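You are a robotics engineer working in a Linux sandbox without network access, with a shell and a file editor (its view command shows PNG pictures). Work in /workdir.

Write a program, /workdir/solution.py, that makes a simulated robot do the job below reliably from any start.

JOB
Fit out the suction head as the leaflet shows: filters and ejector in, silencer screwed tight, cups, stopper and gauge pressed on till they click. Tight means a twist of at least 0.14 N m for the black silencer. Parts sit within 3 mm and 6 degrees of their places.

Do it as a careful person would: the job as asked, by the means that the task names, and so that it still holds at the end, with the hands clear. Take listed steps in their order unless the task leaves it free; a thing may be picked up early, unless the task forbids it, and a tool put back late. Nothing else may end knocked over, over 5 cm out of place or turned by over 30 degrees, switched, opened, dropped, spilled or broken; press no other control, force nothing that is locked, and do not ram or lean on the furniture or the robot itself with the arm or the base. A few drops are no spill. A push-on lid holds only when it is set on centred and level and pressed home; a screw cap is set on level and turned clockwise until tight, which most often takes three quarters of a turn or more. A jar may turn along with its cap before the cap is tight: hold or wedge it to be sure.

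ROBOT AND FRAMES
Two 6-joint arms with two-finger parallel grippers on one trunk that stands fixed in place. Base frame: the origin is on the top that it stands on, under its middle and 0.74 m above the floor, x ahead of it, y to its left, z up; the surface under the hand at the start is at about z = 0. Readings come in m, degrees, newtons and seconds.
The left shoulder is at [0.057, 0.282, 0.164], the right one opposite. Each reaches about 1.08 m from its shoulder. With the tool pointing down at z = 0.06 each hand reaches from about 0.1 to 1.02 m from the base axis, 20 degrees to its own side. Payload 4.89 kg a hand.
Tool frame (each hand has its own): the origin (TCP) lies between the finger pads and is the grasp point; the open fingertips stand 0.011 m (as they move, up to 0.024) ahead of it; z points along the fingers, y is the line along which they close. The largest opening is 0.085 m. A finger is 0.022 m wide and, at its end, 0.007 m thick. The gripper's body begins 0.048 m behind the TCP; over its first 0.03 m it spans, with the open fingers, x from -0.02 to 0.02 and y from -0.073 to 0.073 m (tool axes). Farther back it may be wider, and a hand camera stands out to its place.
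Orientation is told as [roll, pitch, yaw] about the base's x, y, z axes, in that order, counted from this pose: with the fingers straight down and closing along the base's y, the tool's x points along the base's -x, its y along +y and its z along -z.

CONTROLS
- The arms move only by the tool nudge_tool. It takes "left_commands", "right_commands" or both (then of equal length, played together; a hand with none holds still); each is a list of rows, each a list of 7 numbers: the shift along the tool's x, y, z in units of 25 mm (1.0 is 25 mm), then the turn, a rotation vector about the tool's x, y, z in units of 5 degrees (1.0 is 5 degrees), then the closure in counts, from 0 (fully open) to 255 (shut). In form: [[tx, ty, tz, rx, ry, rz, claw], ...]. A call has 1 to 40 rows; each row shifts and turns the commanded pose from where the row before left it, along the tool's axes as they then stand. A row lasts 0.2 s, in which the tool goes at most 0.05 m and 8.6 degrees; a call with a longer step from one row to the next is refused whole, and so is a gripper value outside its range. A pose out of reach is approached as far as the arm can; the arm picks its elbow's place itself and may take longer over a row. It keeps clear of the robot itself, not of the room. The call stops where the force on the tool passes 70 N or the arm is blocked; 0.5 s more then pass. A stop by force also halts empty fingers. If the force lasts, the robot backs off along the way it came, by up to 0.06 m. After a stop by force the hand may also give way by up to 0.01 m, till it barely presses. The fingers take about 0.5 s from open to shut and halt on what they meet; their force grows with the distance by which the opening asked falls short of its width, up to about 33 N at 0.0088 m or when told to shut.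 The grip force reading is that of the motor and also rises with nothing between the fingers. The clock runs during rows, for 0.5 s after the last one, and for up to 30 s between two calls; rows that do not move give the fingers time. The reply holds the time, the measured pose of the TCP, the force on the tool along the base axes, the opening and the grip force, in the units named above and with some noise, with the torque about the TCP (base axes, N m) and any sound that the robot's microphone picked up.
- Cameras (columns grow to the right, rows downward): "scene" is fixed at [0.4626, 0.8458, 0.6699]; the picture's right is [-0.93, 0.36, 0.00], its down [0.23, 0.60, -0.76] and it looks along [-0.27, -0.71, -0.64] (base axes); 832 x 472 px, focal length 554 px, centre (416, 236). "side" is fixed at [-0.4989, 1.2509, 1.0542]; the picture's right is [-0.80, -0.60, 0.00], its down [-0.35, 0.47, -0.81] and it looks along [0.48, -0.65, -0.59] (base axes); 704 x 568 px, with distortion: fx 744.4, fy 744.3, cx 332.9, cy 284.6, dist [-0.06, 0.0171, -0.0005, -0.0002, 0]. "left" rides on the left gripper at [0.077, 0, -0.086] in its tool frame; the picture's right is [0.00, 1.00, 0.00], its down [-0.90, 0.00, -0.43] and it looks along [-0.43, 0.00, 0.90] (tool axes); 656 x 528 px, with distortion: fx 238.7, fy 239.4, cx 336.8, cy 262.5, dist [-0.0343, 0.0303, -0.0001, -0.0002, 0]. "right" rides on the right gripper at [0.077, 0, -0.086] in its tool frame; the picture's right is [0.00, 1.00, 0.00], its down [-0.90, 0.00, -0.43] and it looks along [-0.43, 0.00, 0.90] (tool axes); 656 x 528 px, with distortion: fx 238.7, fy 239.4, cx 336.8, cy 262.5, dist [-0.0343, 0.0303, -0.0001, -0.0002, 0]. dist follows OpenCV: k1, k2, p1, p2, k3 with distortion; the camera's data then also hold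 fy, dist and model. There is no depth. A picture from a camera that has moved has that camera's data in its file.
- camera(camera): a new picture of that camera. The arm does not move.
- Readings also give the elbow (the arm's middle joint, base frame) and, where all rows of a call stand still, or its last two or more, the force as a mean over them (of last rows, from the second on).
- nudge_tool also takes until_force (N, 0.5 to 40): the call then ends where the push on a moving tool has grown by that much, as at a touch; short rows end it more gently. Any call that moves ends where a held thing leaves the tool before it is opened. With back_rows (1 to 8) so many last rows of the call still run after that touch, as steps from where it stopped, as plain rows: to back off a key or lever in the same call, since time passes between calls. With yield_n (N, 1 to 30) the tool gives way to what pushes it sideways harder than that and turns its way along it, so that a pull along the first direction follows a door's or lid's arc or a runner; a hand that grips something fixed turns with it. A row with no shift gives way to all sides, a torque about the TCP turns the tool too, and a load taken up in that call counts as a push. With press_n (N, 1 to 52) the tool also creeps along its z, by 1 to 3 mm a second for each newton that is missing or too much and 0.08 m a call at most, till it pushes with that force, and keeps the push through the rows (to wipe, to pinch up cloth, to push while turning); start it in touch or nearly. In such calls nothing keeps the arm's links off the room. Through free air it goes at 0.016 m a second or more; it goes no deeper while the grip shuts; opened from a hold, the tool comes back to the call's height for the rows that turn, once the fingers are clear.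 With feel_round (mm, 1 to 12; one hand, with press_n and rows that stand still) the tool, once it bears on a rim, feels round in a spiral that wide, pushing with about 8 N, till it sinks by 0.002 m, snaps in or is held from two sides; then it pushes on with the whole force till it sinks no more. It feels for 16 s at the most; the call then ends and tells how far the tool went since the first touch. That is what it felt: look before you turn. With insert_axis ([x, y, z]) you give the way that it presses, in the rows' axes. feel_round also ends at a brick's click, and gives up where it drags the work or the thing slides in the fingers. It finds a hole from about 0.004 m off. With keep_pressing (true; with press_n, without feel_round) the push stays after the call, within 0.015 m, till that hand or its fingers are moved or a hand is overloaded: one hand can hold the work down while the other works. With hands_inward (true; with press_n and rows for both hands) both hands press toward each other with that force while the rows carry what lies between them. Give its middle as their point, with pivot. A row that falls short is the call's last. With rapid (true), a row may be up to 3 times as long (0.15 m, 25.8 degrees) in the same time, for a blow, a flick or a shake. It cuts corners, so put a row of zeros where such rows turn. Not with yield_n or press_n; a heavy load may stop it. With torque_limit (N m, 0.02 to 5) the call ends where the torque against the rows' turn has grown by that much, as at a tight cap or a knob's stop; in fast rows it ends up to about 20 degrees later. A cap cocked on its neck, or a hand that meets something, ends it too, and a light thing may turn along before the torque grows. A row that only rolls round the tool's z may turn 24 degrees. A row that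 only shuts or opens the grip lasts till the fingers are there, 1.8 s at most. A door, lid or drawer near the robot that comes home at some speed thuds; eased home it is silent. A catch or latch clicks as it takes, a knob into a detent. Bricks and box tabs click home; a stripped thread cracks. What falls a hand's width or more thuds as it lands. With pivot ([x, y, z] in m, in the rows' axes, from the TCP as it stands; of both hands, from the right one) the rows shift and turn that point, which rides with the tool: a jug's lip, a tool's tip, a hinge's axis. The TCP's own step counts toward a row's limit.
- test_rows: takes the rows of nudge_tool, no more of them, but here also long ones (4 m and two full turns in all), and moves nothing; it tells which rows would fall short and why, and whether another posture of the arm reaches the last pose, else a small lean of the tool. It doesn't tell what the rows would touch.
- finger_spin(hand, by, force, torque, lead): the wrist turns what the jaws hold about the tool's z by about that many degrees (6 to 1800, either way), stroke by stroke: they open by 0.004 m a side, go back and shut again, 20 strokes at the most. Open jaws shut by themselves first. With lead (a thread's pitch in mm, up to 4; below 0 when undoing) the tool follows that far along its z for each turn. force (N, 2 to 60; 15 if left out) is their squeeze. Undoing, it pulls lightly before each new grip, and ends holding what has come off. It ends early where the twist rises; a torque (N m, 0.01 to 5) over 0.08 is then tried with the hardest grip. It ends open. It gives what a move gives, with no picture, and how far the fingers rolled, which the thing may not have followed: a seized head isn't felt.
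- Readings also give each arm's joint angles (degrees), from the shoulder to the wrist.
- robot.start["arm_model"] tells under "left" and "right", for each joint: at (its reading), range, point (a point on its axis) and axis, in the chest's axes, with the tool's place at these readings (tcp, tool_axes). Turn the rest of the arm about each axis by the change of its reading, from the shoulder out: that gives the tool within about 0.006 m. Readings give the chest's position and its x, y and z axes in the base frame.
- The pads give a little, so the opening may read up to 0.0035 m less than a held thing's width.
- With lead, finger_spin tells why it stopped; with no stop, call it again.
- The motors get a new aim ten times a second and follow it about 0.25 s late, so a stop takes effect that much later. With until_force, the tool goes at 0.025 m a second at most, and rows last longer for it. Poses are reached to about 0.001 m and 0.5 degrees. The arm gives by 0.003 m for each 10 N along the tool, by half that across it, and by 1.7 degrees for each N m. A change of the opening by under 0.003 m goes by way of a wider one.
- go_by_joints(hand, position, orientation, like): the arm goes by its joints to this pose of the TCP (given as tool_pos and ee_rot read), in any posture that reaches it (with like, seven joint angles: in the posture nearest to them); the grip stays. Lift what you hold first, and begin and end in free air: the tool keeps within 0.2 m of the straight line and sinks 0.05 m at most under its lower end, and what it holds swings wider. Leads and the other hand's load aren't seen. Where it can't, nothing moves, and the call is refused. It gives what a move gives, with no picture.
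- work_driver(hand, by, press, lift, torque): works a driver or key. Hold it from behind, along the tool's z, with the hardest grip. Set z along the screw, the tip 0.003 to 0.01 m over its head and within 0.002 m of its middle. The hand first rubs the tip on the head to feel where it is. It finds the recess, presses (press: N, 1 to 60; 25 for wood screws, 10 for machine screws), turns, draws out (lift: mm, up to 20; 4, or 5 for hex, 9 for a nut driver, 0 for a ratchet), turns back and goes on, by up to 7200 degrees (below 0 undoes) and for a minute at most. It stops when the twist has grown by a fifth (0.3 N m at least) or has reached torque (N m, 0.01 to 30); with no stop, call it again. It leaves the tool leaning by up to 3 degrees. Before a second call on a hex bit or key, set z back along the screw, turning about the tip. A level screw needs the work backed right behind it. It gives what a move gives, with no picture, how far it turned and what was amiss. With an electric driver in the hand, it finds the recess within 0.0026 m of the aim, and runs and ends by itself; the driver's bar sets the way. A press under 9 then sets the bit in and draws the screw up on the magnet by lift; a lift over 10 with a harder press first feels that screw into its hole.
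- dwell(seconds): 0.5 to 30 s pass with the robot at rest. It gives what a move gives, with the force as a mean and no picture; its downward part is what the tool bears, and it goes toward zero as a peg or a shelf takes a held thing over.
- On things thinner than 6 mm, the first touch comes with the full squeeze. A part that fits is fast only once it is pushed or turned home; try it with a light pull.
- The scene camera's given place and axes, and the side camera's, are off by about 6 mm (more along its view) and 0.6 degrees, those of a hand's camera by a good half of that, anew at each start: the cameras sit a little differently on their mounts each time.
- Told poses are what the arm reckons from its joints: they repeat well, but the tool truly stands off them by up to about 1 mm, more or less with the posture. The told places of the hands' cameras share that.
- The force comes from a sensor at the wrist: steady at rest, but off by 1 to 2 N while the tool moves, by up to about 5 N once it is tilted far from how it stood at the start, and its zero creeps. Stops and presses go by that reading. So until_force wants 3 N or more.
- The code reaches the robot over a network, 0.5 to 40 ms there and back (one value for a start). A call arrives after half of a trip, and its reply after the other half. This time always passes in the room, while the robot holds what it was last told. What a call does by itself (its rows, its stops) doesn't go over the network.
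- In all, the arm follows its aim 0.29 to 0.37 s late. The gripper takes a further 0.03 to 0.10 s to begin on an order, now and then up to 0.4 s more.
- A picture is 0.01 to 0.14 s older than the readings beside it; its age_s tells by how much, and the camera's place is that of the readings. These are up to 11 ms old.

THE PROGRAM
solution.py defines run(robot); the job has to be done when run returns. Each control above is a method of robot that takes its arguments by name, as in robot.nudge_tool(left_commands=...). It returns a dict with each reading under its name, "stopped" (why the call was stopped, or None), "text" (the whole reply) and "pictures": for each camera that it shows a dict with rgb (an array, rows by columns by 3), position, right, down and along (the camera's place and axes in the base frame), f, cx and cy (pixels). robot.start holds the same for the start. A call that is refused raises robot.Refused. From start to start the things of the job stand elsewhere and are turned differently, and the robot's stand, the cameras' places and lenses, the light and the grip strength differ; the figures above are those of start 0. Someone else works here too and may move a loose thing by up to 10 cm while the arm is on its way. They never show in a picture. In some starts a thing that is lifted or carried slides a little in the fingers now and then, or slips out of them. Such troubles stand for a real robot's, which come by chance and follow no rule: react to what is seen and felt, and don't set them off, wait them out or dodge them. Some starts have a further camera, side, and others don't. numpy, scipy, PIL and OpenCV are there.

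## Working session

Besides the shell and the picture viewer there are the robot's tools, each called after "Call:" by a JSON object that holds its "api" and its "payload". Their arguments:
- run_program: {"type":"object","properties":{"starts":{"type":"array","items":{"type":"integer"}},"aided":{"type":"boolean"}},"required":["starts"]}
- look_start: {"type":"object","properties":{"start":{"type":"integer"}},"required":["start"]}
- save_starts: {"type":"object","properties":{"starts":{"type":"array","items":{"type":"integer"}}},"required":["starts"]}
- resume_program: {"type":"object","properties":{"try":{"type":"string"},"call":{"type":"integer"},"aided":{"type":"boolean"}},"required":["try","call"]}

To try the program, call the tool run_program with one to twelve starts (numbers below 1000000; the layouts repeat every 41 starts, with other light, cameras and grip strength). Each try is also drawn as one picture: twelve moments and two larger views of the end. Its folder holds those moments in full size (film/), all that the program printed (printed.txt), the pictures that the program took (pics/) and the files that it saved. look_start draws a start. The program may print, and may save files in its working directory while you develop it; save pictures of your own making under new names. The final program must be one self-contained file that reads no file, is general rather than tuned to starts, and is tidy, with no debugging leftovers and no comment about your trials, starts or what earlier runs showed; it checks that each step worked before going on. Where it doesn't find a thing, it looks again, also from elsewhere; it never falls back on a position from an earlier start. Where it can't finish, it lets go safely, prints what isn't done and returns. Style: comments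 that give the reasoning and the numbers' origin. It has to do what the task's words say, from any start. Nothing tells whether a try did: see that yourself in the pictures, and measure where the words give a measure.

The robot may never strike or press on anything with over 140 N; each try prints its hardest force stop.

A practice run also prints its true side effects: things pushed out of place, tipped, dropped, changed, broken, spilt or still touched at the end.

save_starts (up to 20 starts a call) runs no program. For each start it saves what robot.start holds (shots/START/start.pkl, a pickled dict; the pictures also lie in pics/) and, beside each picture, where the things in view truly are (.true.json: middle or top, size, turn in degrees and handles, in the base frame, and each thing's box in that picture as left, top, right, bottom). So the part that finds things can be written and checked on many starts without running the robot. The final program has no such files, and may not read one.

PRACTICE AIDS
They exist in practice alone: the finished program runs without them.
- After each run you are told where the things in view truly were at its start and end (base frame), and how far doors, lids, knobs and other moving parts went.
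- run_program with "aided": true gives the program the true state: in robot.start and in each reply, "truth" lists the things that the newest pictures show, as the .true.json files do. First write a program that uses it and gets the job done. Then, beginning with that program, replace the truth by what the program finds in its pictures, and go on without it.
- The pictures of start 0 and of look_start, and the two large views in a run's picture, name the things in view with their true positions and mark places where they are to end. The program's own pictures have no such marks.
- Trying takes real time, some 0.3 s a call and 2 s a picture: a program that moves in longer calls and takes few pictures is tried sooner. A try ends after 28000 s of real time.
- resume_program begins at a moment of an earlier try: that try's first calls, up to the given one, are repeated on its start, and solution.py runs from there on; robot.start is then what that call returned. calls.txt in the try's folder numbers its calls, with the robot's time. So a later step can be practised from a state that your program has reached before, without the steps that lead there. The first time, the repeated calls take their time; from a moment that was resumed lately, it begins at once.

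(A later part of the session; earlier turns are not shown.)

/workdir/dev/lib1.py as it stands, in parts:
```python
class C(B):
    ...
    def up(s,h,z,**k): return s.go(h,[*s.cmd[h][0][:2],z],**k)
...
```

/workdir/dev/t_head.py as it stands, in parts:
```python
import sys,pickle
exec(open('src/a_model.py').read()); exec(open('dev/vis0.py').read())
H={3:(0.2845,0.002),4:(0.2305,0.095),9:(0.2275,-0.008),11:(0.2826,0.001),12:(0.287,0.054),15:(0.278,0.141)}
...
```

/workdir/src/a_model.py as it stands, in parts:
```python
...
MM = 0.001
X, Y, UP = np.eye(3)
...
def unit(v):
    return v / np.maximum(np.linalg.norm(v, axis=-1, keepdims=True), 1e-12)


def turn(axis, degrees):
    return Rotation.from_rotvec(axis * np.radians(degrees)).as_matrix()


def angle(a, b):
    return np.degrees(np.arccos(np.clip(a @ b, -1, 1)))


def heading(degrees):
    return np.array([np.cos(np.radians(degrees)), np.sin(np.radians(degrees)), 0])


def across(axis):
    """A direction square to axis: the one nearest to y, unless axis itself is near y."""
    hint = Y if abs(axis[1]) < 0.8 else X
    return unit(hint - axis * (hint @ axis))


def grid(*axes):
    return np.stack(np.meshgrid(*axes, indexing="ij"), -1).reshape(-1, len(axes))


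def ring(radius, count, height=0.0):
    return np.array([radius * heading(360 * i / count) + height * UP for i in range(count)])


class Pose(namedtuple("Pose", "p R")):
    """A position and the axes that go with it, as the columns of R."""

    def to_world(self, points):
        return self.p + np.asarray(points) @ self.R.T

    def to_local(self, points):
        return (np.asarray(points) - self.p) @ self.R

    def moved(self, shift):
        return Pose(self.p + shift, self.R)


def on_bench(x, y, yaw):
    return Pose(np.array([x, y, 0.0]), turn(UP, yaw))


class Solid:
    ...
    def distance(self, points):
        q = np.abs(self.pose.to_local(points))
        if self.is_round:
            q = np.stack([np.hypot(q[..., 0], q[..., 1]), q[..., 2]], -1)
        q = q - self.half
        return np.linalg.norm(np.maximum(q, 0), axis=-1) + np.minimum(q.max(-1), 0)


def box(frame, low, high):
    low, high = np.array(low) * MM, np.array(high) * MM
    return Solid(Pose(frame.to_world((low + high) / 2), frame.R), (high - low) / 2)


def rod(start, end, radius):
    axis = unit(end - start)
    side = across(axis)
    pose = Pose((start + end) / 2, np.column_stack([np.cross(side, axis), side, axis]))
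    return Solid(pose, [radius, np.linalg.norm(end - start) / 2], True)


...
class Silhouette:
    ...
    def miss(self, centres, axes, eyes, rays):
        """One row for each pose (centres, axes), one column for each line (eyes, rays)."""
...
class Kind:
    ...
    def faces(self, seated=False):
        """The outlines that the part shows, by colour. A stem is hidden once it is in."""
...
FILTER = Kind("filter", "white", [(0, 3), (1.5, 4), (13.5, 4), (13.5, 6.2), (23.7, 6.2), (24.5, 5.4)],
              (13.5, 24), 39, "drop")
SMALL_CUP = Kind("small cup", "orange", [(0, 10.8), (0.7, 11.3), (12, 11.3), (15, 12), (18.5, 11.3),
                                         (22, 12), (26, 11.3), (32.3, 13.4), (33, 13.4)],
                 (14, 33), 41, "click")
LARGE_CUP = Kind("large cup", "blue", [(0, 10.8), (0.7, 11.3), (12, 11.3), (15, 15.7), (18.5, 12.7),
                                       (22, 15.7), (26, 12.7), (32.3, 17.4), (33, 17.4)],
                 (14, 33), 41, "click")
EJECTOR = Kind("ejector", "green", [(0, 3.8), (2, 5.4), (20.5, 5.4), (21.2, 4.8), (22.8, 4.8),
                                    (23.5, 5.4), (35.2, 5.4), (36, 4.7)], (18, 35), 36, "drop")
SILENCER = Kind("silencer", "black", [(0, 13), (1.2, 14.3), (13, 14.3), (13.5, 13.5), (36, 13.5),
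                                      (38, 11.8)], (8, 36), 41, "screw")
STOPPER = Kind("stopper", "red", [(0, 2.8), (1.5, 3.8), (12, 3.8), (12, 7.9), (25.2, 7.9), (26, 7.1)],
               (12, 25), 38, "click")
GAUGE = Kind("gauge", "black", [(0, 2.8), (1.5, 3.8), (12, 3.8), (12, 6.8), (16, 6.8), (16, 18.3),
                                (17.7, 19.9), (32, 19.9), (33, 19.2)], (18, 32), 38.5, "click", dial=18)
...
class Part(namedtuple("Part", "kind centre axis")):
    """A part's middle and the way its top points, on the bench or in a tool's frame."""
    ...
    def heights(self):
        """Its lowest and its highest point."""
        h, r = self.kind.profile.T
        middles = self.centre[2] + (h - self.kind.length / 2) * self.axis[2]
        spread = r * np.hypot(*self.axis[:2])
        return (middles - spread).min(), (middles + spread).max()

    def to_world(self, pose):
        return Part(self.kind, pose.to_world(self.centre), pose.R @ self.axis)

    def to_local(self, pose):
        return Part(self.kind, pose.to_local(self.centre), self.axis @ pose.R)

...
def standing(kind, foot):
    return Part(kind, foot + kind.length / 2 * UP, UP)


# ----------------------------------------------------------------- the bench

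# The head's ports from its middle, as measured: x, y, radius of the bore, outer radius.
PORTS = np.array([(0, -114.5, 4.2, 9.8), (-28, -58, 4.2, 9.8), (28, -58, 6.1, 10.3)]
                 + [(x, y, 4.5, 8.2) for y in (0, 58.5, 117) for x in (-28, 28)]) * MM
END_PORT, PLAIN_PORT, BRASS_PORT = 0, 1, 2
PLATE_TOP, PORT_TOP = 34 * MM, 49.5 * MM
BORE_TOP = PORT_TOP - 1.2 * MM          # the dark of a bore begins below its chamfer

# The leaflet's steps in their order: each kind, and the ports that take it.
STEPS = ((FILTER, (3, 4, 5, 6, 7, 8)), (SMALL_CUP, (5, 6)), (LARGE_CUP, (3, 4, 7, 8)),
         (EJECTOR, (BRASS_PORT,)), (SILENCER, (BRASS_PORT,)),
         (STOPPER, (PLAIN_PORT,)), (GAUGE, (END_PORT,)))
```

View /workdir/pics/a.png

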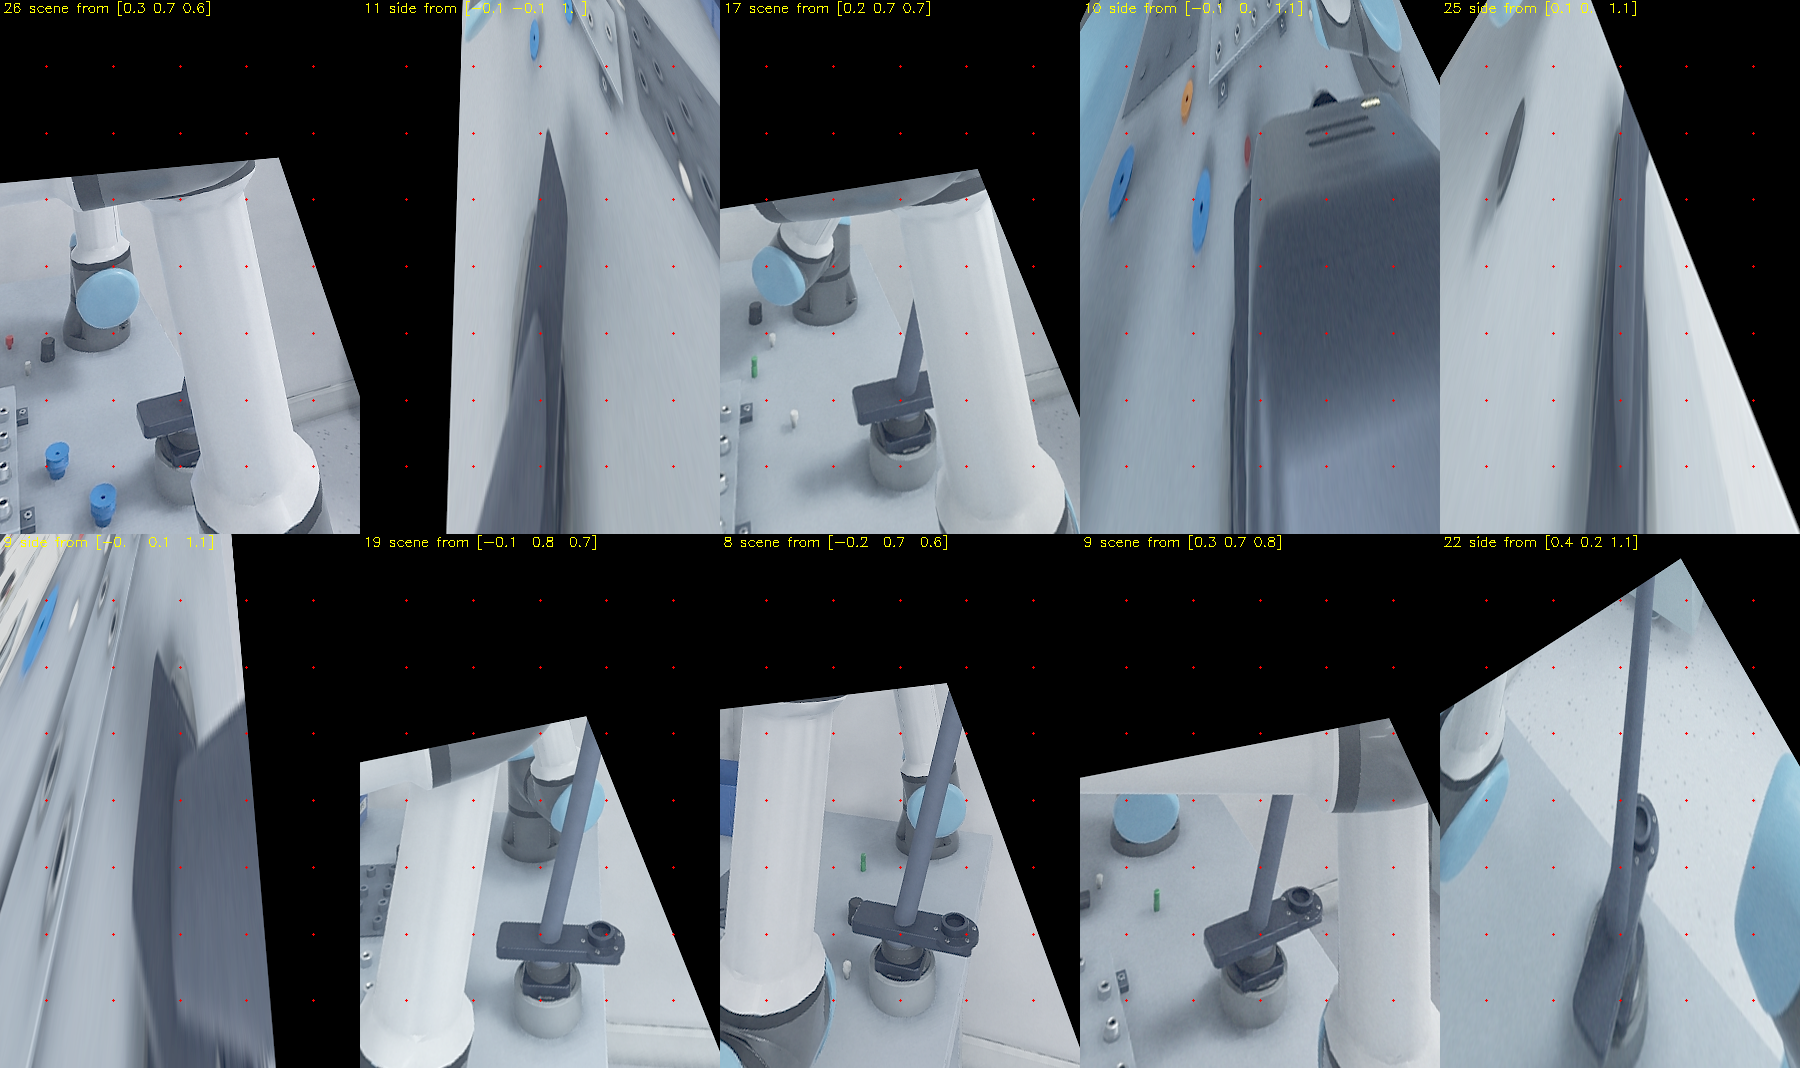

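```bash
cd /workdir; python - <<'E'
s=open('src/a_model.py').read()
i=s.index("# ----------------------------------------------------------------- the bench")
s=s[:i]+'''# ----------------------------------------------------------------- the bench

# The head's ports from its middle, as measured: x, y, height at which the dark of the bore
# begins under its chamfer, radius of the bore, outer radius.
PORTS = np.array([(0, -115.2, 46, 4.4, 9.8), (-27.6, -58.5, 46, 4.4, 9.8), (26.8, -58.5, 49, 6.3, 10.3)]
                 + [(x, y, 48, 4.6, 8.2) for y in (0, 59.3, 118.6) for x in (-28, 28)]) * MM
END_PORT, PLAIN_PORT, BRASS_PORT = 0, 1, 2
TRAY_TOP, PLATE_TOP, PORT_TOP = 6 * MM, 34 * MM, 50 * MM

# The leaflet's steps in their order: each kind, and the ports that take it.
STEPS = ((FILTER, (3, 4, 5, 6, 7, 8)), (SMALL_CUP, (5, 6)), (LARGE_CUP, (3, 4, 7, 8)),
         (EJECTOR, (BRASS_PORT,)), (SILENCER, (BRASS_PORT,)),
         (STOPPER, (PLAIN_PORT,)), (GAUGE, (END_PORT,)))

# The two trays as measured: half sizes, then x, y, radius and top of each socket or peg.
SOCKET_TRAY = ((80.5, 102.5), [(x, y, 10, 21) for x in (0, -47) for y in (85, 40, -4.5, -66.5)]
               + [(55, 40, 10, 21), (55, -50, 6.5, 15)])
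PEG_TRAY = ((62, 89.5), [(x, y, 6.5, 15) for x in (-34, 34) for y in (-62, 0, 62)])
BIN_HALF, BIN_TOP = np.array([118, 72]), 128
LEAFLET_HALF, LEAFLET_TOP = 210, np.array([193, 0, 265])    # its top edge from its foot

# The robot's own fixed parts as measured: the mast's foot, bar and pole, and the arms' feet.
BASE = Pose(np.zeros(3), np.eye(3))
TRUNK = [rod(0 * UP, 0.075 * UP, 0.05), box(BASE, (-130, -25, 70), (70, 25, 110)),
         rod(np.array([-0.01, 0, 0.1]), np.array([-0.17, 0, 0.9]), 0.02)]
TRUNK += [rod(np.array([0.06, y, 0]), np.array([0.06, y, 0.1]), 0.078) for y in (-0.42, 0.42)]


def head_solids(head):
    solids = [box(head, (-48, -138, 0), (48, 145, PLATE_TOP / MM))]
    solids += [box(head, (-74, y - 15, 0), (74, y + 15, 19)) for y in (-96, 104)]     # clamps
    return solids + [rod(head.to_world([x, y, PLATE_TOP]), head.to_world([x, y, PORT_TOP]), r)
                     for x, y, _, _, r in PORTS]


def wall_solids(head):
    """The head is clamped to the bench, so the walls stand at fixed distances from it."""
    frame = on_bench(*head.p[:2], 0)
    return [box(frame, (450, -900, 0), (550, 900, 1500)), box(frame, (-900, -920, 0), (550, -820, 1500))]


def tray_solids(pose, tray):
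    (x, y), pegs = tray
    return [box(pose, (-x, -y, 0), (x, y, TRAY_TOP / MM))] + [
        rod(pose.to_world([x, y, 0]), pose.to_world([x, y, top]), r) for x, y, r, top in np.array(pegs) * MM]


def leaflet_solids(pose):
    """A block whose front is the sheet, deep enough to take in the stand behind it."""
    lean = Pose(pose.p, pose.R @ turn(Y, angle(unit(LEAFLET_TOP), UP)))
    return [box(lean, (-2, -LEAFLET_HALF - 4, 0), (250, LEAFLET_HALF + 4, np.linalg.norm(LEAFLET_TOP) + 4))]


# --------------------------------------------------------------- the gripper

LENS = np.array([0.077, 0, -0.086])


def tip_reach(gap):
    """How far the fingertips stand ahead of the TCP: they swing on 57.5 mm links."""
    return np.sqrt(57.5 ** 2 - (gap / MM / 2 - 5.7) ** 2) * MM - 33 * MM


def finger_boxes(gap):
    """Low and high corners (tool frame, as measured) of pads, their backs and the links."""
    half, tip = gap / MM / 2, tip_reach(gap) / MM
    one = [((-11, half, tip - 8), (11, half + 7.5, tip)),
           ((-11, half, tip - 38), (11, half + 13, tip - 7)),
           ((-14, half, tip - 47), (14, half + 16, tip - 38)),
           ((-20, half, tip - 75), (20, half + 32, tip - 47))]
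    return one + [((a[0], -b[1], a[2]), (b[0], -a[1], b[2])) for a, b in one]


# The palm, the links' roots, the camera with its stem, and the box opposite it.
PALM_BOXES = [((-27, -38, -100), (20, 38, -44)), ((-14, -72, -95), (14, 72, -62)),
              ((65, -15, -119), (102, 15, -83)), ((35, -7, -126), (70, 7, -100)),
              ((-56, -18, -123), (-30, 18, -83))]
'''
open('src/a_model.py','w').write(s)
E
cat > src/b_vision.py <<'E'


# -------------------------------------------------------------------- seeing

# Hue and least strength of each paint against the bench's grey, in the plane of
# log(red / green) and log(blue / green), as measured: direction, leeway, strength.
PAINTS = {"blue": (150, 22, 0.4), "orange": (-47, 16, 0.45), "red": (-5, 18, 0.45),
          "green": (-143, 25, 0.35), "brass": (-76, 13, 0.4), "navy": (105, 20, 0.3)}


def ramp(value, low, high):
    return np.clip((value - low) / (high - low), 0, 1)


def blur(image, sigma):
    return cv2.GaussianBlur(image, (0, 0), sigma)


def sample(image, pixels):
    return map_coordinates(image, [pixels[..., 1], pixels[..., 0]], order=1, mode="nearest")


class Camera:
    """What is learnt about one hand camera: how it sits on its mount, and its colour cast."""

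    def __init__(self):
        self.offset = np.zeros(6)       # shift and rotation vector, in its own axes
        self.casts = []


class View:
    """One picture, with the camera's place and the fingers masked."""

    def __init__(self, picture, camera, tool, gap):
        self.camera, self.tool = camera, tool
        self.rgb = picture["rgb"].astype(np.float32)
        self.told = Pose(np.array(picture["position"]), Rotation.from_matrix(
            np.column_stack([picture["right"], picture["down"], picture["along"]])).as_matrix())
        self.focal = np.array([picture["f"], picture.get("fy", picture["f"])])
        self.middle = np.array([picture["cx"], picture["cy"]])
        self.dist = np.array(picture.get("dist", np.zeros(5)), float)
        self.gap = gap
        self.log = np.log(blur(self.rgb, 0.8) + 4)
        upper = self.log[:len(self.log) // 2].reshape(-1, 3)      # mostly bench, no fingers
        camera.casts.append(np.median(upper - upper[:, 1:2], axis=0))
        self.level = np.percentile(upper[:, 1], 65)
        self.aim()

    def aim(self):
        """Take on the camera's calibration and mask what the gripper hides."""
        self.pose = self.placed(self.camera.offset)
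        self.cache = {}
        hidden = np.zeros(self.rgb.shape[:2], np.uint8)
        hidden[:3] = hidden[:, :3] = hidden[:, -3:] = 1
        for low, high in finger_boxes(self.gap):
            corners = self.tool.to_world(grid(*zip(low, high)) * MM)
            cv2.fillConvexPoly(hidden, cv2.convexHull(self.project(corners).astype(np.int32)), 1)
        hidden[int(self.project(self.tool.to_world(-0.03 * UP))[1]):] = 1
        self.open = 1 - cv2.dilate(hidden, np.ones((3, 3))).astype(np.float32)

    def placed(self, offset):
        return Pose(self.told.to_world(offset[:3]), self.told.R @ Rotation.from_rotvec(offset[3:]).as_matrix())

    def project(self, points, pose=None):
        q = (pose or self.pose).to_local(points)
        depth = np.maximum(q[..., 2], 1e-4)
        x, y = np.clip(q[..., 0] / depth, -2, 2), np.clip(q[..., 1] / depth, -2, 2)
        k1, k2, p1, p2, k3 = self.dist
        r = x * x + y * y
        k = 1 + r * (k1 + r * (k2 + r * k3))
        return self.middle + self.focal * np.stack([x * k + 2 * p1 * x * y + p2 * (r + 2 * x * x),
                                                    y * k + 2 * p2 * x * y + p1 * (r + 2 * y * y)], -1)

    def rays(self, pixels):
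        if not len(pixels):
            return np.zeros((0, 3))
        flat = ((pixels - self.middle) / self.focal).reshape(-1, 1, 2)
        flat = cv2.undistortPoints(flat, np.eye(3), self.dist).reshape(-1, 2)
        return unit(np.column_stack([flat, np.ones(len(flat))]) @ self.pose.R.T)

    def grain(self, point):
        """The size of a pixel at that point, were it in the middle of the picture."""
        return np.linalg.norm(point - self.pose.p, axis=-1) / self.focal[0]

    def sees(self, points):
        return sample(self.open, self.project(points))

    def paint(self, colour):
        """For each pixel, how much it looks like that colour: 0 to 1."""
        if colour not in self.cache:
            log = self.log - np.median(self.camera.casts, axis=0).astype(np.float32)
            red, blue = log[..., 0] - log[..., 1], log[..., 2] - log[..., 1]
            light, strength = log[..., 1] - self.level, np.hypot(red, blue)
            plain = 1 - ramp(strength, 0.25, 0.35)
            if colour == "white":       # filters, dial and paper are 0.17 warmer than the bench
                halo = cv2.dilate(ramp(strength, 0.3, 0.4) * (red > blue), np.ones((5, 5)))
                value = ramp(red - blue, 0.03, 0.11) * ramp(light, -1.1, -0.8) * (1 - halo)
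            elif colour == "black":     # the silencer is 0.9 darker than the bench, a tray 0.5
                value = ramp(-light, 0.55, 0.95) * plain
            elif colour == "grey":      # the trays are also 0.1 colder
                value = ramp(blue - red - 0.15 * light, 0.08, 0.16) * plain
            else:
                hue, leeway, least = PAINTS[colour]
                off = np.abs((np.degrees(np.arctan2(blue, red)) - hue + 180) % 360 - 180)
                value = ramp(-off, -leeway - 5, -leeway + 5) * ramp(strength, least - 0.2, least + 0.1)
            self.cache[colour] = value.astype(np.float32)
        return self.cache[colour]

    def edges(self):
        """Every colour edge to a part of a pixel, and its normal."""
        if "edges" not in self.cache:
            red, green, blue = np.moveaxis(np.sqrt(self.rgb + 4), 2, 0)
            # Colour is grainier than brightness, so it is smoothed more.
            layers = [blur((red + green + blue) / 3, 0.6), blur(red - blue, 1.1),
                      blur(green - (red + blue) / 2, 1.1)]
            gy, gx = np.gradient(np.array(layers), axis=(1, 2))
            xx, xy, yy = (gx * gx).sum(0), (gx * gy).sum(0), (gy * gy).sum(0)
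            strength = np.sqrt((xx + yy) / 2 + np.hypot((xx - yy) / 2, xy))
            rows, columns = np.nonzero((strength > 0.07) & (self.open > 0))
            way = 0.5 * np.arctan2(2 * xy, xx - yy)[rows, columns]
            pixels, normals = np.column_stack([columns, rows]), np.column_stack([np.cos(way), np.sin(way)])
            before, here, after = (sample(strength, pixels + k * normals) for k in (-1, 0, 1))
            peak = (here > before) & (here >= after)
            shift = (before - after)[peak] / (before - 2 * here + after)[peak] / 2
            self.cache["edges"] = pixels[peak] + shift[:, None] * normals[peak], normals[peak]
        return self.cache["edges"]

    def outline(self, colour):
        """Lines of sight along the borders of that colour, and a pixel further out."""
        if ("outline", colour) not in self.cache:
            pixels, normals = self.edges()
            pixels, normals = np.vstack([pixels, pixels]), np.vstack([normals, -normals])
            inside, outside = (sample(self.paint(colour), pixels + k * normals) for k in (-2, 2))
            border = (inside > 0.35) & (outside < inside - 0.25)
            if colour == "black":       # against a tray in shadow only the step in brightness tells
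                step = sample(self.log[..., 1], pixels + 2 * normals) - sample(self.log[..., 1], pixels - 2 * normals)
                border = (inside > 0.15) & (step > 0.15)
            pixels, normals = pixels[border], normals[border]
            self.cache["outline", colour] = self.rays(pixels), self.rays(pixels + normals)
        return self.cache["outline", colour]


def blocked(solids, eye, points):
    """Which of the points are hidden from the eye by one of the solids, each taken as a box."""
    hidden = np.zeros(points.shape[:-1], bool)
    for solid in solids:
        half = solid.half[[0, 0, 1]] if solid.is_round else solid.half
        start = solid.pose.to_local(eye)
        way = solid.pose.to_local(points) - start + 1e-12
        first, second = (-half - start) / way, (half - start) / way
        enters, leaves = np.minimum(first, second).max(-1), np.maximum(first, second).min(-1)
        hidden |= (enters < leaves) & (enters < 1) & (leaves > 0)
    return hidden


def vote(views, colour, points, screens=()):
    """How far the views agree that there is this colour at each point; near views count more."""
    total, weights = 0, 0
    for view in views:
        pixels = view.project(points)
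        weight = sample(view.open, pixels) * ~blocked(screens, view.pose.p, points)
        weight = weight * (MM / view.grain(points)) ** 2
        total, weights = total + weight * sample(view.paint(colour), pixels), weights + weight
    return total / (weights + 0.05)


# ------------------------------------------------------------- fixed things

def locate(score, guess, spans):
    """The (x, y, yaw) near guess that score likes best: a grid, then finer ones round its best."""
    best, spans, steps = np.array(guess, float), np.array(spans, float), np.array([0.012, 0.012, 6])
    while steps[0] > 0.5 * MM:
        trials = best + grid(*[np.arange(-(s // d), s // d + 1) * d for s, d in zip(spans, steps)])
        yaw = np.radians(trials[:, 2:])

        def lay(points):
            x, y, z = np.asarray(points).T
            return np.stack([trials[:, :1] + x * np.cos(yaw) - y * np.sin(yaw),
                             trials[:, 1:2] + x * np.sin(yaw) + y * np.cos(yaw), z + 0 * yaw], -1)

        scores = score(lay)
        best, spans, steps = trials[scores.argmax()], steps * 1.01, steps / 2
    return on_bench(*best), scores.max()


def border(half, height, count=7):
    """Points round a rectangle."""
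    along = np.linspace(-0.9, 0.9, count)
    points = np.vstack([grid([-1, 1], along), grid(along, [-1, 1])]) * half
    return np.column_stack([points, np.full(len(points), height)]) * MM


class Chart:
    """The vote for one colour over the whole bench at one height, for quick look-up."""
    CELL = 2 * MM
    XS, YS = np.arange(0, 0.76, CELL), np.arange(-0.8, 0.8, CELL)

    def __init__(self, views, colour, height, screens=()):
        self.points = grid(self.XS, self.YS, [height])
        self.image = vote(views, colour, self.points, screens).reshape(len(self.XS), -1)

    def __call__(self, points):
        return sample(self.image, (points[..., 1::-1] - [self.YS[0], self.XS[0]]) / self.CELL)

    def densest(self, radius):
        return self.points[blur(self.image, radius / self.CELL).argmax()]


def find_head(views):
    """By its brass port and the pattern of dark bores round it; None if it is not in sight."""
    brass, bores = Chart(views, "brass", 0.047), Chart(views, "black", 0.047)
    bores.image = blur(bores.image, 1)
    rims = (PORTS[:, None, :3] + ring(0.011, 6)).reshape(-1, 3)
    best = (None, 0.05)
    for _ in range(3):
        spot = brass.densest(0.006)
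        found = locate(lambda lay: (bores(lay(PORTS[:, :3])).mean(1) - bores(lay(rims)).mean(1))
                       * brass(lay(PORTS[BRASS_PORT, :3] + ring(0.008, 8))).mean(1),
                       [*(spot - PORTS[BRASS_PORT, :3])[:2], 0], [0.013, 0.013, 13])
        best = max(best, found, key=lambda pair: pair[1])
        brass.image[np.linalg.norm(brass.points - spot, axis=1).reshape(brass.image.shape) < 0.03] = 0
    return best[0]


def find_leaflet(views, head):
    """Paper just inside the sheet's foot and sides, and none just outside."""
    def rim(inset):
        top = LEAFLET_TOP * np.array([[0.04], [0.1], [0.16], [0.22], [0.3], [0.4]])
        front = (inset * unit(LEAFLET_TOP) if inset > 0 else inset * X) + np.outer(np.linspace(-190, 190, 12), Y)
        return np.vstack([front] + [top + side * (LEAFLET_HALF - inset) * Y for side in (-1, 1)]) * MM

    inside, outside = np.vstack([rim(3), rim(12)]), np.vstack([rim(-3), rim(-12)])
    return locate(lambda lay: vote(views, "white", lay(inside)).mean(1) - vote(views, "white", lay(outside)).mean(1),
                  [head.p[0] + 0.24, head.p[1], 0], [0.06, 0.22, 13])


def find_bin(views, screens):
    """The outline of its dark blue floor and walls, seen from all sides."""
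    navy = Chart(views, "navy", 0.03, screens)
    inside = np.vstack([border(BIN_HALF - inset, 0) for inset in (4, 25)])
    outside = border(BIN_HALF + 6, 0)
    return locate(lambda lay: navy(lay(inside)).mean(1) - navy(lay(outside)).mean(1),
                  [*navy.densest(0.04)[:2], 0], [0.1, 0.1, 90])


def find_trays(views, screens):
    """Each tray's grey rectangle; the sockets' dark bores tell which way round that one lies."""
    grey, bores = Chart(views, "grey", TRAY_TOP, screens), Chart(views, "black", 0.02, screens)
    solids = []
    for tray in (SOCKET_TRAY, PEG_TRAY):
        half, pegs = np.array(tray[0]), np.array(tray[1])[:, :3] * MM
        inside = np.vstack([border(half - inset, 0) for inset in (3, 12, 35)])
        outside = np.vstack([border(half + outset, 0) for outset in (3, 12)])
        pose, score = locate(lambda lay: grey(lay(inside)).mean(1) - grey(lay(outside)).mean(1),
                             [*grey.densest(0.05)[:2], 0], [0.08, 0.1, 90])
        if score > 0.3:
            pose = max(pose, Pose(pose.p, pose.R @ turn(UP, 180)), key=lambda p: bores(p.to_world(pegs)).sum())
            solids += tray_solids(pose, tray)
            grey.image[solids[-1 - len(pegs)].distance(grey.points).reshape(grey.image.shape) < 0.01] = 0
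    return solids


def bore_pixel(view, centre, radius, search):
    """Where a bore's middle shows in the picture, from the edge of its dark disc; or None."""
    light, around = blur(view.rgb[..., :2].mean(2), 0.5) + 4, ring(1, 24)

    def at(points):
        return sample(light, view.project(points))

    span = np.arange(-search, search + 1e-6, 0.5 * MM)
    trials = (centre + grid(span, span, [0]))[:, None]
    contrast = np.log(at(trials + around * (radius + 1.2 * MM)) / at(trials + around * (radius - 1.2 * MM)))
    contrast = contrast.clip(-1, 0.5).mean(1)
    centre, radii = trials[contrast.argmax(), 0], radius + np.arange(-1.5, 1.51, 0.1) * MM
    if contrast.max() < 0.25 or view.sees(centre + around * 2 * radius).min() < 1:
        return None
    circle, step = np.column_stack([around[:, :2], np.ones(24)]), 0.4 * MM * around[:, None]
    for _ in range(2):
        spokes = centre + around[:, None] * radii[:, None]
        found, weight = radii[(at(spokes + step) - at(spokes - step)).argmax(1)], np.ones(24)
        for _ in range(5):
            fit = np.linalg.lstsq(circle * weight[:, None], found * weight, rcond=None)[0]
            weight = 1 / np.hypot(1, (found - circle @ fit) / (0.25 * MM))
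        centre = centre + [fit[0], fit[1], 0]
    return view.project(centre)


def calibrate(camera, views, head):
    """Fit the camera's mount and the head's place together to the bores, seen from all round.

    Returns the head as this arm reckons places, or None if the fit is poor.
    """
    spread = np.array([3 * MM] * 3 + [np.radians(0.35)] * 3)     # the mount's stated error
    x = np.r_[head.p[:2], np.degrees(np.arctan2(head.R[1, 0], head.R[0, 0])), camera.offset]
    for search in (12 * MM, 2 * MM):
        seen = [(view, port[:3], bore_pixel(view, on_bench(*x[:3]).to_world(port[:3]), port[3], search))
                for view in views for port in PORTS]
        seen = [item for item in seen if item[2] is not None]
        if len(seen) < 12:
            return None

        def errors(x):
            head = on_bench(*x[:3])
            pixels = [view.project(head.to_world(port), view.placed(x[3:])) - pixel for view, port, pixel in seen]
            return np.r_[np.ravel(pixels) / 0.25, x[3:] / spread]

        x = least_squares(errors, x, loss="soft_l1", x_scale=np.r_[MM, MM, 0.3, spread]).x
        camera.offset = x[3:]
        for view in views:
            view.aim()
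    return on_bench(*x[:3]) if np.median(np.abs(errors(x))) < 2.5 else None


# --------------------------------------------------------------- loose parts

class Outlines:
    """The borders of one kind's colours near a spot, in several views, to fit its pose to."""

    def __init__(self, kind, views, spot, leeway, seated=False):
        self.kind, self.views, self.spot, self.faces = kind, views, spot, kind.faces(seated)
        self.lines = []
        for colour, face in self.faces.items():
            rows = [np.zeros((0, 10))]
            for view in views:
                rays, beyond = view.outline(colour)
                near = np.linalg.norm(np.cross(rays, spot - view.pose.p), axis=1) < kind.radius + leeway
                eye = np.tile([*view.pose.p, view.grain(spot)], (near.sum(), 1))
                rows.append(np.column_stack([eye, rays[near], beyond[near]]))
            self.lines.append((face, np.vstack(rows)))
        self.grain = np.concatenate([lines[:, 3] for _, lines in self.lines])

    def misses(self, centres, axes, beyond=False):
        """In pixels, one row for each pose."""
        return np.hstack([face.miss(centres, axes, lines[:, :3], lines[:, 7:] if beyond else lines[:, 4:7])
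                          for face, lines in self.lines]) / self.grain

    def weights(self, centres, axes, scale):
        """A border counts where it lies near the part's own and faces the same way."""
        misses = self.misses(centres, axes)
        outward = self.misses(centres, axes, True) - misses > 0.15
        return misses, outward / (1 + (misses / scale) ** 2) ** 2

    def fit(self, starts, shift, tilt, frame=BASE, first=4 * MM):
        """Refine each start by robust Gauss-Newton steps, and return the parts and their scores.

        shift and tilt are how far the truth may lie from a start: along the frame's axes,
        and in degrees about the frame's y and the axis square to it.
        """
        centres, axes = np.array([p.centre for p in starts]), np.array([p.axis for p in starts])
        lever, nudge = 15 * MM, 0.25 * MM
        prior = 0.5 / np.r_[np.ones(3) * shift, np.radians(np.ones(2) * tilt) * lever] ** 2
        gone = np.zeros((len(starts), 5))
        for scale in np.geomspace(first, 0.4 * MM, 14):
            sides = np.array([across(axis) for axis in axes @ frame.R]) @ frame.R.T
            tips = np.stack([np.cross(sides, axes), sides], 1) / lever
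            misses, weights = self.weights(centres, axes, np.maximum(scale / self.grain, 0.8))
            slopes = [self.misses(centres + nudge * way, axes) for way in frame.R.T]
            slopes += [self.misses(centres, unit(axes + nudge * tips[:, k])) for k in (0, 1)]
            slopes = (np.stack(slopes, -1) - misses[..., None]) / nudge
            normal = np.einsum("pn,pni,pnj->pij", weights, slopes, slopes) + np.diag(prior + 0.5 / MM ** 2)
            pull = np.einsum("pn,pni,pn->pi", weights, slopes, misses) + prior * gone
            step = -np.linalg.solve(normal, pull[..., None])[..., 0]
            gone += step
            centres, axes = centres + step[:, :3] @ frame.R.T, unit(axes + np.einsum("pk,pkj->pj", step[:, 3:], tips))
        scores = self.weights(centres, axes, 1.0)[1].sum(1)
        return [Part(self.kind, *pose) for pose in zip(centres, axes)], scores

    def match(self, part):
        """How well the part explains each view: its border's share found, times its colour's."""
        centre, axis = part.centre[None], part.axis[None]
        found = self.weights(centre, axis, 1.5)[1][0]
        eyes = np.vstack([lines[:, :3] for _, lines in self.lines])
        matches = []
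        for view in self.views:
            size, grain = 1.5 * self.kind.radius / view.grain(part.centre), view.grain(part.centre)
            span = np.arange(-size // 1, size + 1)
            pixels = view.project(part.centre) + grid(span, span)
            pixels = pixels[sample(view.open, pixels) > 0.5]
            rays, length, filled, area = view.rays(pixels), 0, 0, 0
            inner = np.zeros(len(rays), bool)
            for colour, face in reversed(self.faces.items()):
                misses = face.miss(centre, axis, view.pose.p[None], rays)[0] / grain
                mine = (misses < -0.7) & ~inner
                length += (np.abs(misses) < 0.5).sum()
                filled, area = filled + sample(view.paint(colour), pixels[mine]).sum(), area + mine.sum()
                inner |= misses < 1
            if length > 8:
                matches.append(min(found[(eyes == view.pose.p).all(1)].sum() / length, 1) * filled / max(area, 1))
        return matches


def identify(kind, views, spot):
    """The pose of a part of this kind near the spot, and how well it fits (0 to 1)."""
    outlines = Outlines(kind, views, spot, 12 * MM)
    if len(outlines.grain) < 10:
        return None, 0
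    axes = [UP, -UP] + [heading(h) * np.sin(t) + UP * np.cos(t) for t in np.radians([45, 90])
                        for h in range(0, 360, 30)]
    starts = [Part(kind, spot, axis) for axis in axes]
    starts = [Part(kind, spot + (2 * MM - part.heights()[0]) * UP, part.axis) for part in starts]
    parts, scores = outlines.fit(starts, 20 * MM, 60)
    lowest = np.array([part.heights()[0] for part in parts])
    scores *= ramp(lowest, -8 * MM, -3 * MM)        # nothing is sunk into the bench
    best = parts[scores.argmax()]
    # Most parts stand, and are then known best with their height and axis taken as given.
    levels = [standing(kind, np.r_[parts[0].centre[:2], z]) for z in (0, TRAY_TOP, PLATE_TOP)]
    upright, upright_scores = outlines.fit(levels, np.array([20, 20, 0.02]) * MM, 0.02, first=2 * MM)
    if upright_scores.max() > 0.9 * scores.max():
        best = standing(kind, upright[upright_scores.argmax()].at(0))
    elif best.heights()[0] < 2 * MM:
        best = Part(kind, best.centre - best.heights()[0] * UP, best.axis)
    matches = sorted(outlines.match(best))[-2:]
    return best, (np.mean(matches) if len(matches) == 2 else 0)
E
cat > dev/t_static.py <<'E'
import sys,pickle,time
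exec(open('src/a_model.py').read()+open('src/b_vision.py').read())
DOWN=np.diag([-1.,1.,-1.])
def load(s):
    L=pickle.load(open(f'runs/007_start{s}/log.pkl','rb')); cams={'left':Camera(),'right':Camera()}
    for l in L:
        h=l['cam']; tool=Pose(np.array(l['last'][h+'_tool_pos']),Rotation.from_euler('xyz',l['last'][h+'_ee_rot'],degrees=True).as_matrix()@DOWN)
        l['v']=View(l['pic'],cams[h],tool,l['last'][h+'_finger_gap'])
    return L,cams
def draw(im,v,solids,col):
    for s in solids:
        half=s.half[[0,0,1]] if s.is_round else s.half
        if s.is_round: lines=[s.pose.to_world(ring(half[0],17,half[2]))]
        else:
            C=grid([-1,1],[-1,1],[-1,1]); lines=[s.pose.to_world((a+(b-a)*np.linspace(0,1,30)[:,None])*half) for a in C for b in C if (a!=b).sum()==1 and (b>=a).all()]
        for P in lines:
            P=P[P[:,2]>-0.003]
            if len(P)>1: cv2.polylines(im,[np.clip(v.project(P)*16,-30000,30000).astype(np.int32)],False,col,1,cv2.LINE_AA,4)
if __name__=='__main__':
  rows=[]
  for s in (3,4,9,11,12,15):
    L,cams=load(s); sv=[l['v'] for l in L if l['tag']=='survey']; t=time.time()
    head=find_head(sv); print(s,'head',np.round(head.p*1000,1),round(time.time()-t,1))
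    for h in cams:
        hd=calibrate(cams[h],[l['v'] for l in L if l['tag']=='calib' and l['cam']==h],head)
        print('  ',h,np.round(hd.p*1000,1),np.round(np.degrees(hd.R[1,0]),2),np.round(cams[h].offset[:3]*1000,1),np.round(np.degrees(cams[h].offset[3:]),2),round(time.time()-t,1))
    for l in L: l['v'].aim()
    lf,sc=find_leaflet(sv,hd); print('   leaflet',np.round((lf.p-hd.p)*1000),np.round(np.degrees(lf.R[1,0]),1),round(sc,2),round(time.time()-t,1))
    scr=leaflet_solids(lf)+TRUNK+head_solids(hd)[:3]
    bn,sc=find_bin(sv,scr); print('   bin',np.round((bn.p-hd.p)*1000),np.round(np.degrees(bn.R[1,0]),1),round(sc,2),round(time.time()-t,1))
    bs=[box(bn,(*-BIN_HALF,0),(*BIN_HALF,BIN_TOP))]
    tr=find_trays(sv,scr+bs); print('   trays',len(tr),round(time.time()-t,1))
    pickle.dump(dict(off={h:cams[h].offset for h in cams},head=hd,solids=leaflet_solids(lf)+bs+tr+head_solids(hd),screens=scr+bs),open(f'/tmp/static{s}.pkl','wb'))
    ims=[]
    for i in (2,4,6):
        im=L[i]['pic']['rgb'][:400,:,::-1].copy(); draw(im,L[i]['v'],leaflet_solids(lf)+bs+tr+head_solids(hd),(0,255,255)); ims.append(im)
    rows.append(np.hstack(ims))
  cv2.imwrite('pics/a.png',np.vstack(rows[:3])); cv2.imwrite('pics/b.png',np.vstack(rows[3:]))
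E
time python dev/t_static.py
```

```text
3 head [286.   -0.7   0. ] 0.8
   left [284.7  -4.    0. ] -0.27 [-1.8  0.7 -2.3] [ 0.54 -0.42 -0.16] 1.5
   right [284.3  -4.2   0. ] -0.37 [-1.1 -2.7  2.2] [ 0.01 -0.15 -0.06] 2.2
   leaflet [210. -26.   0.] -0.4 0.72 2.5
   bin [ 323. -516.    0.] 3.7 0.33 5.3
   trays 18 11.4
4 head [235.2  89.    0. ] 0.7
   left [235.1  96.2   0. ] -0.07 [ 5.7 -1.8  1.6] [0.05 0.21 0.03] 1.4
   right [235.9  96.4   0. ] -0.34 [ 4.4 -0.3  2.6] [ 0.21 -0.18 -0.08] 2.1
   leaflet [212.  72.   0.] 2.6 0.61 2.4
   bin [ 300. -515.    0.] 6.7 0.28 5.1
   trays 18 11.1
9 head [235.2  -5.    0. ] 0.7
   left [235.1  -3.7   0. ] -0.22 [1.5 3.3 2.2] [ 0.79 -0.25 -0.13] 1.4
   right [236.6  -2.4   0. ] 0.26 [ 1.6  0.9 -5.9] [-0.   -0.49 -0.17] 2.1
   leaflet [229.  34.   0.] 1.1 0.7 2.3
   bin [ 300. -515.    0.] 9.0 0.35 4.9
   trays 18 10.6
11 head [ 2.832e+02 -2.000e-01  0.000e+00] 0.7
   left [284.5  -3.1   0. ] -0.08 [ 0.5  2.9 -3.1] [ 0.47 -0.33 -0.13] 1.4
   right [284.5  -2.9   0. ] 0.08 [ 0.4 -1.6  4.6] [ 0.11 -0.57 -0.15] 2.0
   leaflet [229.  60.   0.] 1.1 0.74 2.3
   bin [ 325. -519.    0.] -3.0 0.35 4.9
   trays 18 10.7Traceback (most recent call last):
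  File "/workdir/dev/t_static.py", line 23, in <module>
    head=find_head(sv); print(s,'head',np.round(head.p*1000,1),round(time.time()-t,1))
                                                ^^^^^^
AttributeError: 'NoneType' object has no attribute 'p'

real	0m46.931s
user	1m23.556s
sys	0m1.043s
```

View /workdir/pics/a.png

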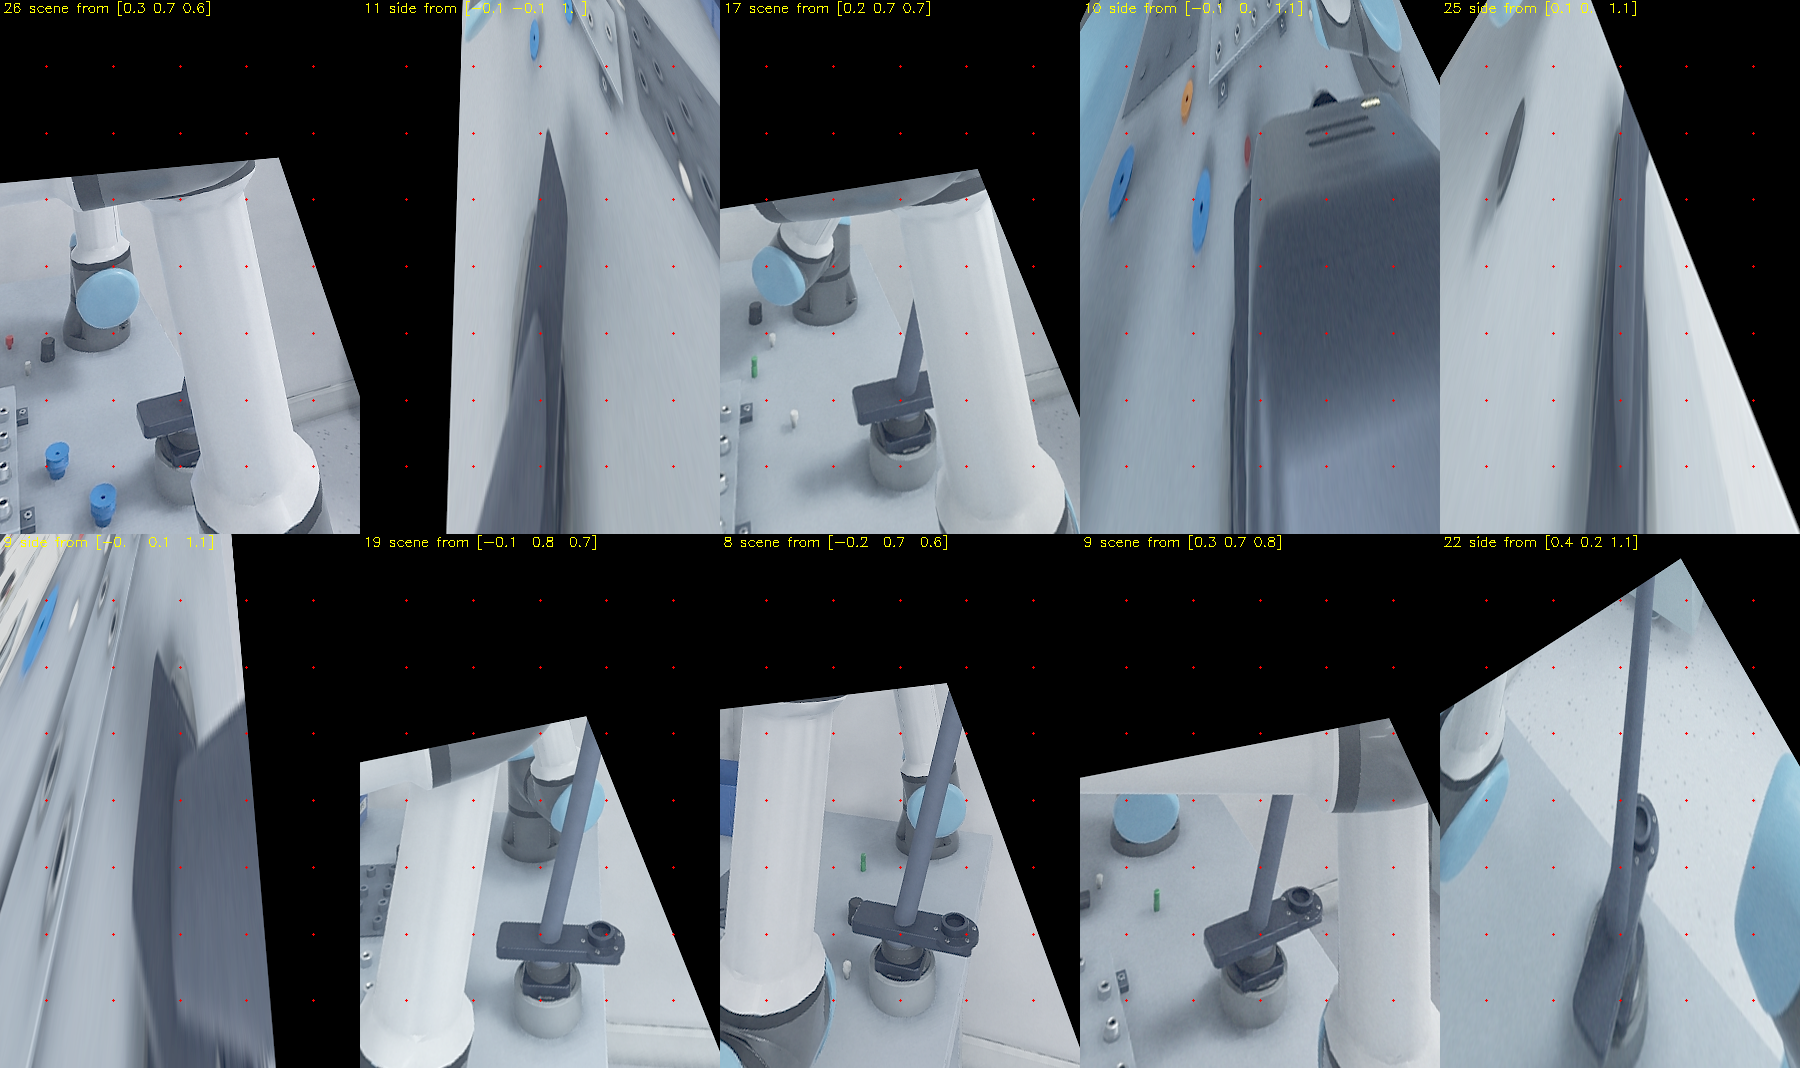

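```bash
cd /workdir; python - <<'E'
s=open('src/b_vision.py').read()
i=s.index("def find_head"); j=s.index("def find_leaflet")
s=s[:i]+'''def find_head(views):
    """By its brass port and the pattern of dark bores round it; None if it is not in sight."""
    brass, best = Chart(views, "brass", 0.047), (None, 0.2)
    rims = (PORTS[:, None, :3] + ring(0.009, 6)).reshape(-1, 3)
    for _ in range(3):
        spot = brass.densest(0.006)
        brass.clear(rod(spot - UP, spot + UP, 0.03))
        # View by view, as the cameras are not calibrated yet and disagree by a bore's width.
        for view in (view for view in views if view.sees(spot[None])[0] > 0.5):
            def contrast(lay):
                bore, rim = (sample(view.log[..., 1], view.project(lay(at))) for at in (PORTS[:, :3], rims))
                darker = np.median(rim.reshape(len(rim), -1, 6), axis=2) - bore
                return (darker.clip(0, 0.5) * view.sees(lay(PORTS[:, :3]))).mean(1)

            found = locate(contrast, [*(spot - PORTS[BRASS_PORT, :3])[:2], 0], [0.013, 0.013, 15], fine=4)
            best = max(best, found, key=lambda pair: pair[1])
    return best[0]


'''+s[j:]
s=s.replace("def locate(score, guess, spans):","def locate(score, guess, spans, fine=1):").replace("np.array([0.012, 0.012, 6])\n","np.array([0.012, 0.012, 6]) / fine\n")
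s=s.replace('''        return self.points[blur(self.image, radius / self.CELL).argmax()]
''','''        return self.points[blur(self.image, radius / self.CELL).argmax()]

    def clear(self, solid, margin=0.0):
        self.image[solid.distance(self.points).reshape(self.image.shape) < margin] = 0
''').replace("            grey.image[solids[-1 - len(pegs)].distance(grey.points).reshape(grey.image.shape) < 0.01] = 0\n","            grey.clear(solids[-1 - len(pegs)], 0.01)\n")
s=s.replace("    return best[0]\n","    print(best[1]); return best[0]\n")
open('src/b_vision.py','w').write(s)
E
export OMP_NUM_THREADS=1; time python dev/t_static.py; sed -i 's/    print(best\[1\]); return/    return/' src/b_vision.py
```

```text
0.5
3 head [284.5  -0.7   0. ] 0.7
   left [284.6  -4.    0. ] -0.29 [-1.7  0.7 -2.3] [ 0.55 -0.45 -0.16] 1.4
   right [284.3  -4.2   0. ] -0.37 [-1.1 -2.7  2.2] [ 0.   -0.14 -0.06] 2.2
   leaflet [210. -26.   0.] -0.4 0.72 2.4
   bin [ 323. -516.    0.] 3.7 0.33 5.4
   trays 18 11.8
0.5
4 head [233.   86.8   0. ] 0.6
   left [235.1  96.2   0. ] -0.07 [ 5.7 -1.8  1.6] [0.05 0.22 0.03] 1.3
   right [235.9  96.4   0. ] -0.34 [ 4.5 -0.3  2.6] [ 0.22 -0.2  -0.09] 2.1
   leaflet [212.  72.   0.] 2.6 0.61 2.4
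   bin [ 301. -529.    0.] 0.4 0.3 5.3
   trays 18 11.1
0.5
9 head [231.4  -7.2   0. ] 0.6
   left [235.1  -3.7   0. ] -0.22 [1.5 3.3 2.2] [ 0.81 -0.25 -0.13] 1.3
   right [236.6  -2.4   0. ] 0.27 [ 1.5  0.9 -5.9] [ 0.01 -0.46 -0.17] 2.0
   leaflet [229.  34.   0.] 1.1 0.7 2.3
   bin [ 321. -516.    0.] 4.5 0.37 4.8
   trays 18 10.7
0.5
11 head [282.5  -1.7   0. ] 0.5
   left [284.5  -3.1   0. ] -0.08 [ 0.5  2.8 -3.1] [ 0.45 -0.32 -0.13] 1.2
   right [284.5  -2.9   0. ] 0.08 [ 0.4 -1.6  4.6] [ 0.1  -0.58 -0.15] 1.9
   leaflet [229.  60.   0.] 1.1 0.74 2.1
   bin [ 325. -519.    0.] -3.0 0.35 4.9
   trays 18 11.2
0.5
12 head [280.7  42.5   0. ] 0.7
   left [284.6  48.    0. ] 0.09 [ 3.6 -0.7  4.9] [ 0.45 -0.24 -0.13] 1.4
   right [284.9  48.    0. ] -0.43 [-2.9 -1.8  0. ] [ 0.48 -0.63 -0.16] 2.1
   leaflet [235.  25.   0.] 0.0 0.73 2.4
   bin [ 302. -504.    0.] 1.1 0.29 5.1
   trays 18 11.2
0.5
15 head [284.7 148.3   0. ] 0.6
   left [284.6 146.    0. ] -0.23 [-2.  -1.9  0.4] [ 0.52 -0.63 -0.18] 1.3
   right [283.9 146.    0. ] -0.3 [3.4 2.2 6.8] [ 0.23 -0.7  -0.2 ] 2.0
   leaflet [218.   2.   0.] -4.9 0.64 2.3
   bin [ 301. -516.    0.] -0.7 0.31 5.1
   trays 18 11.2
real	1m9.931s
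user	1m8.512s
sys	0m0.851s
```

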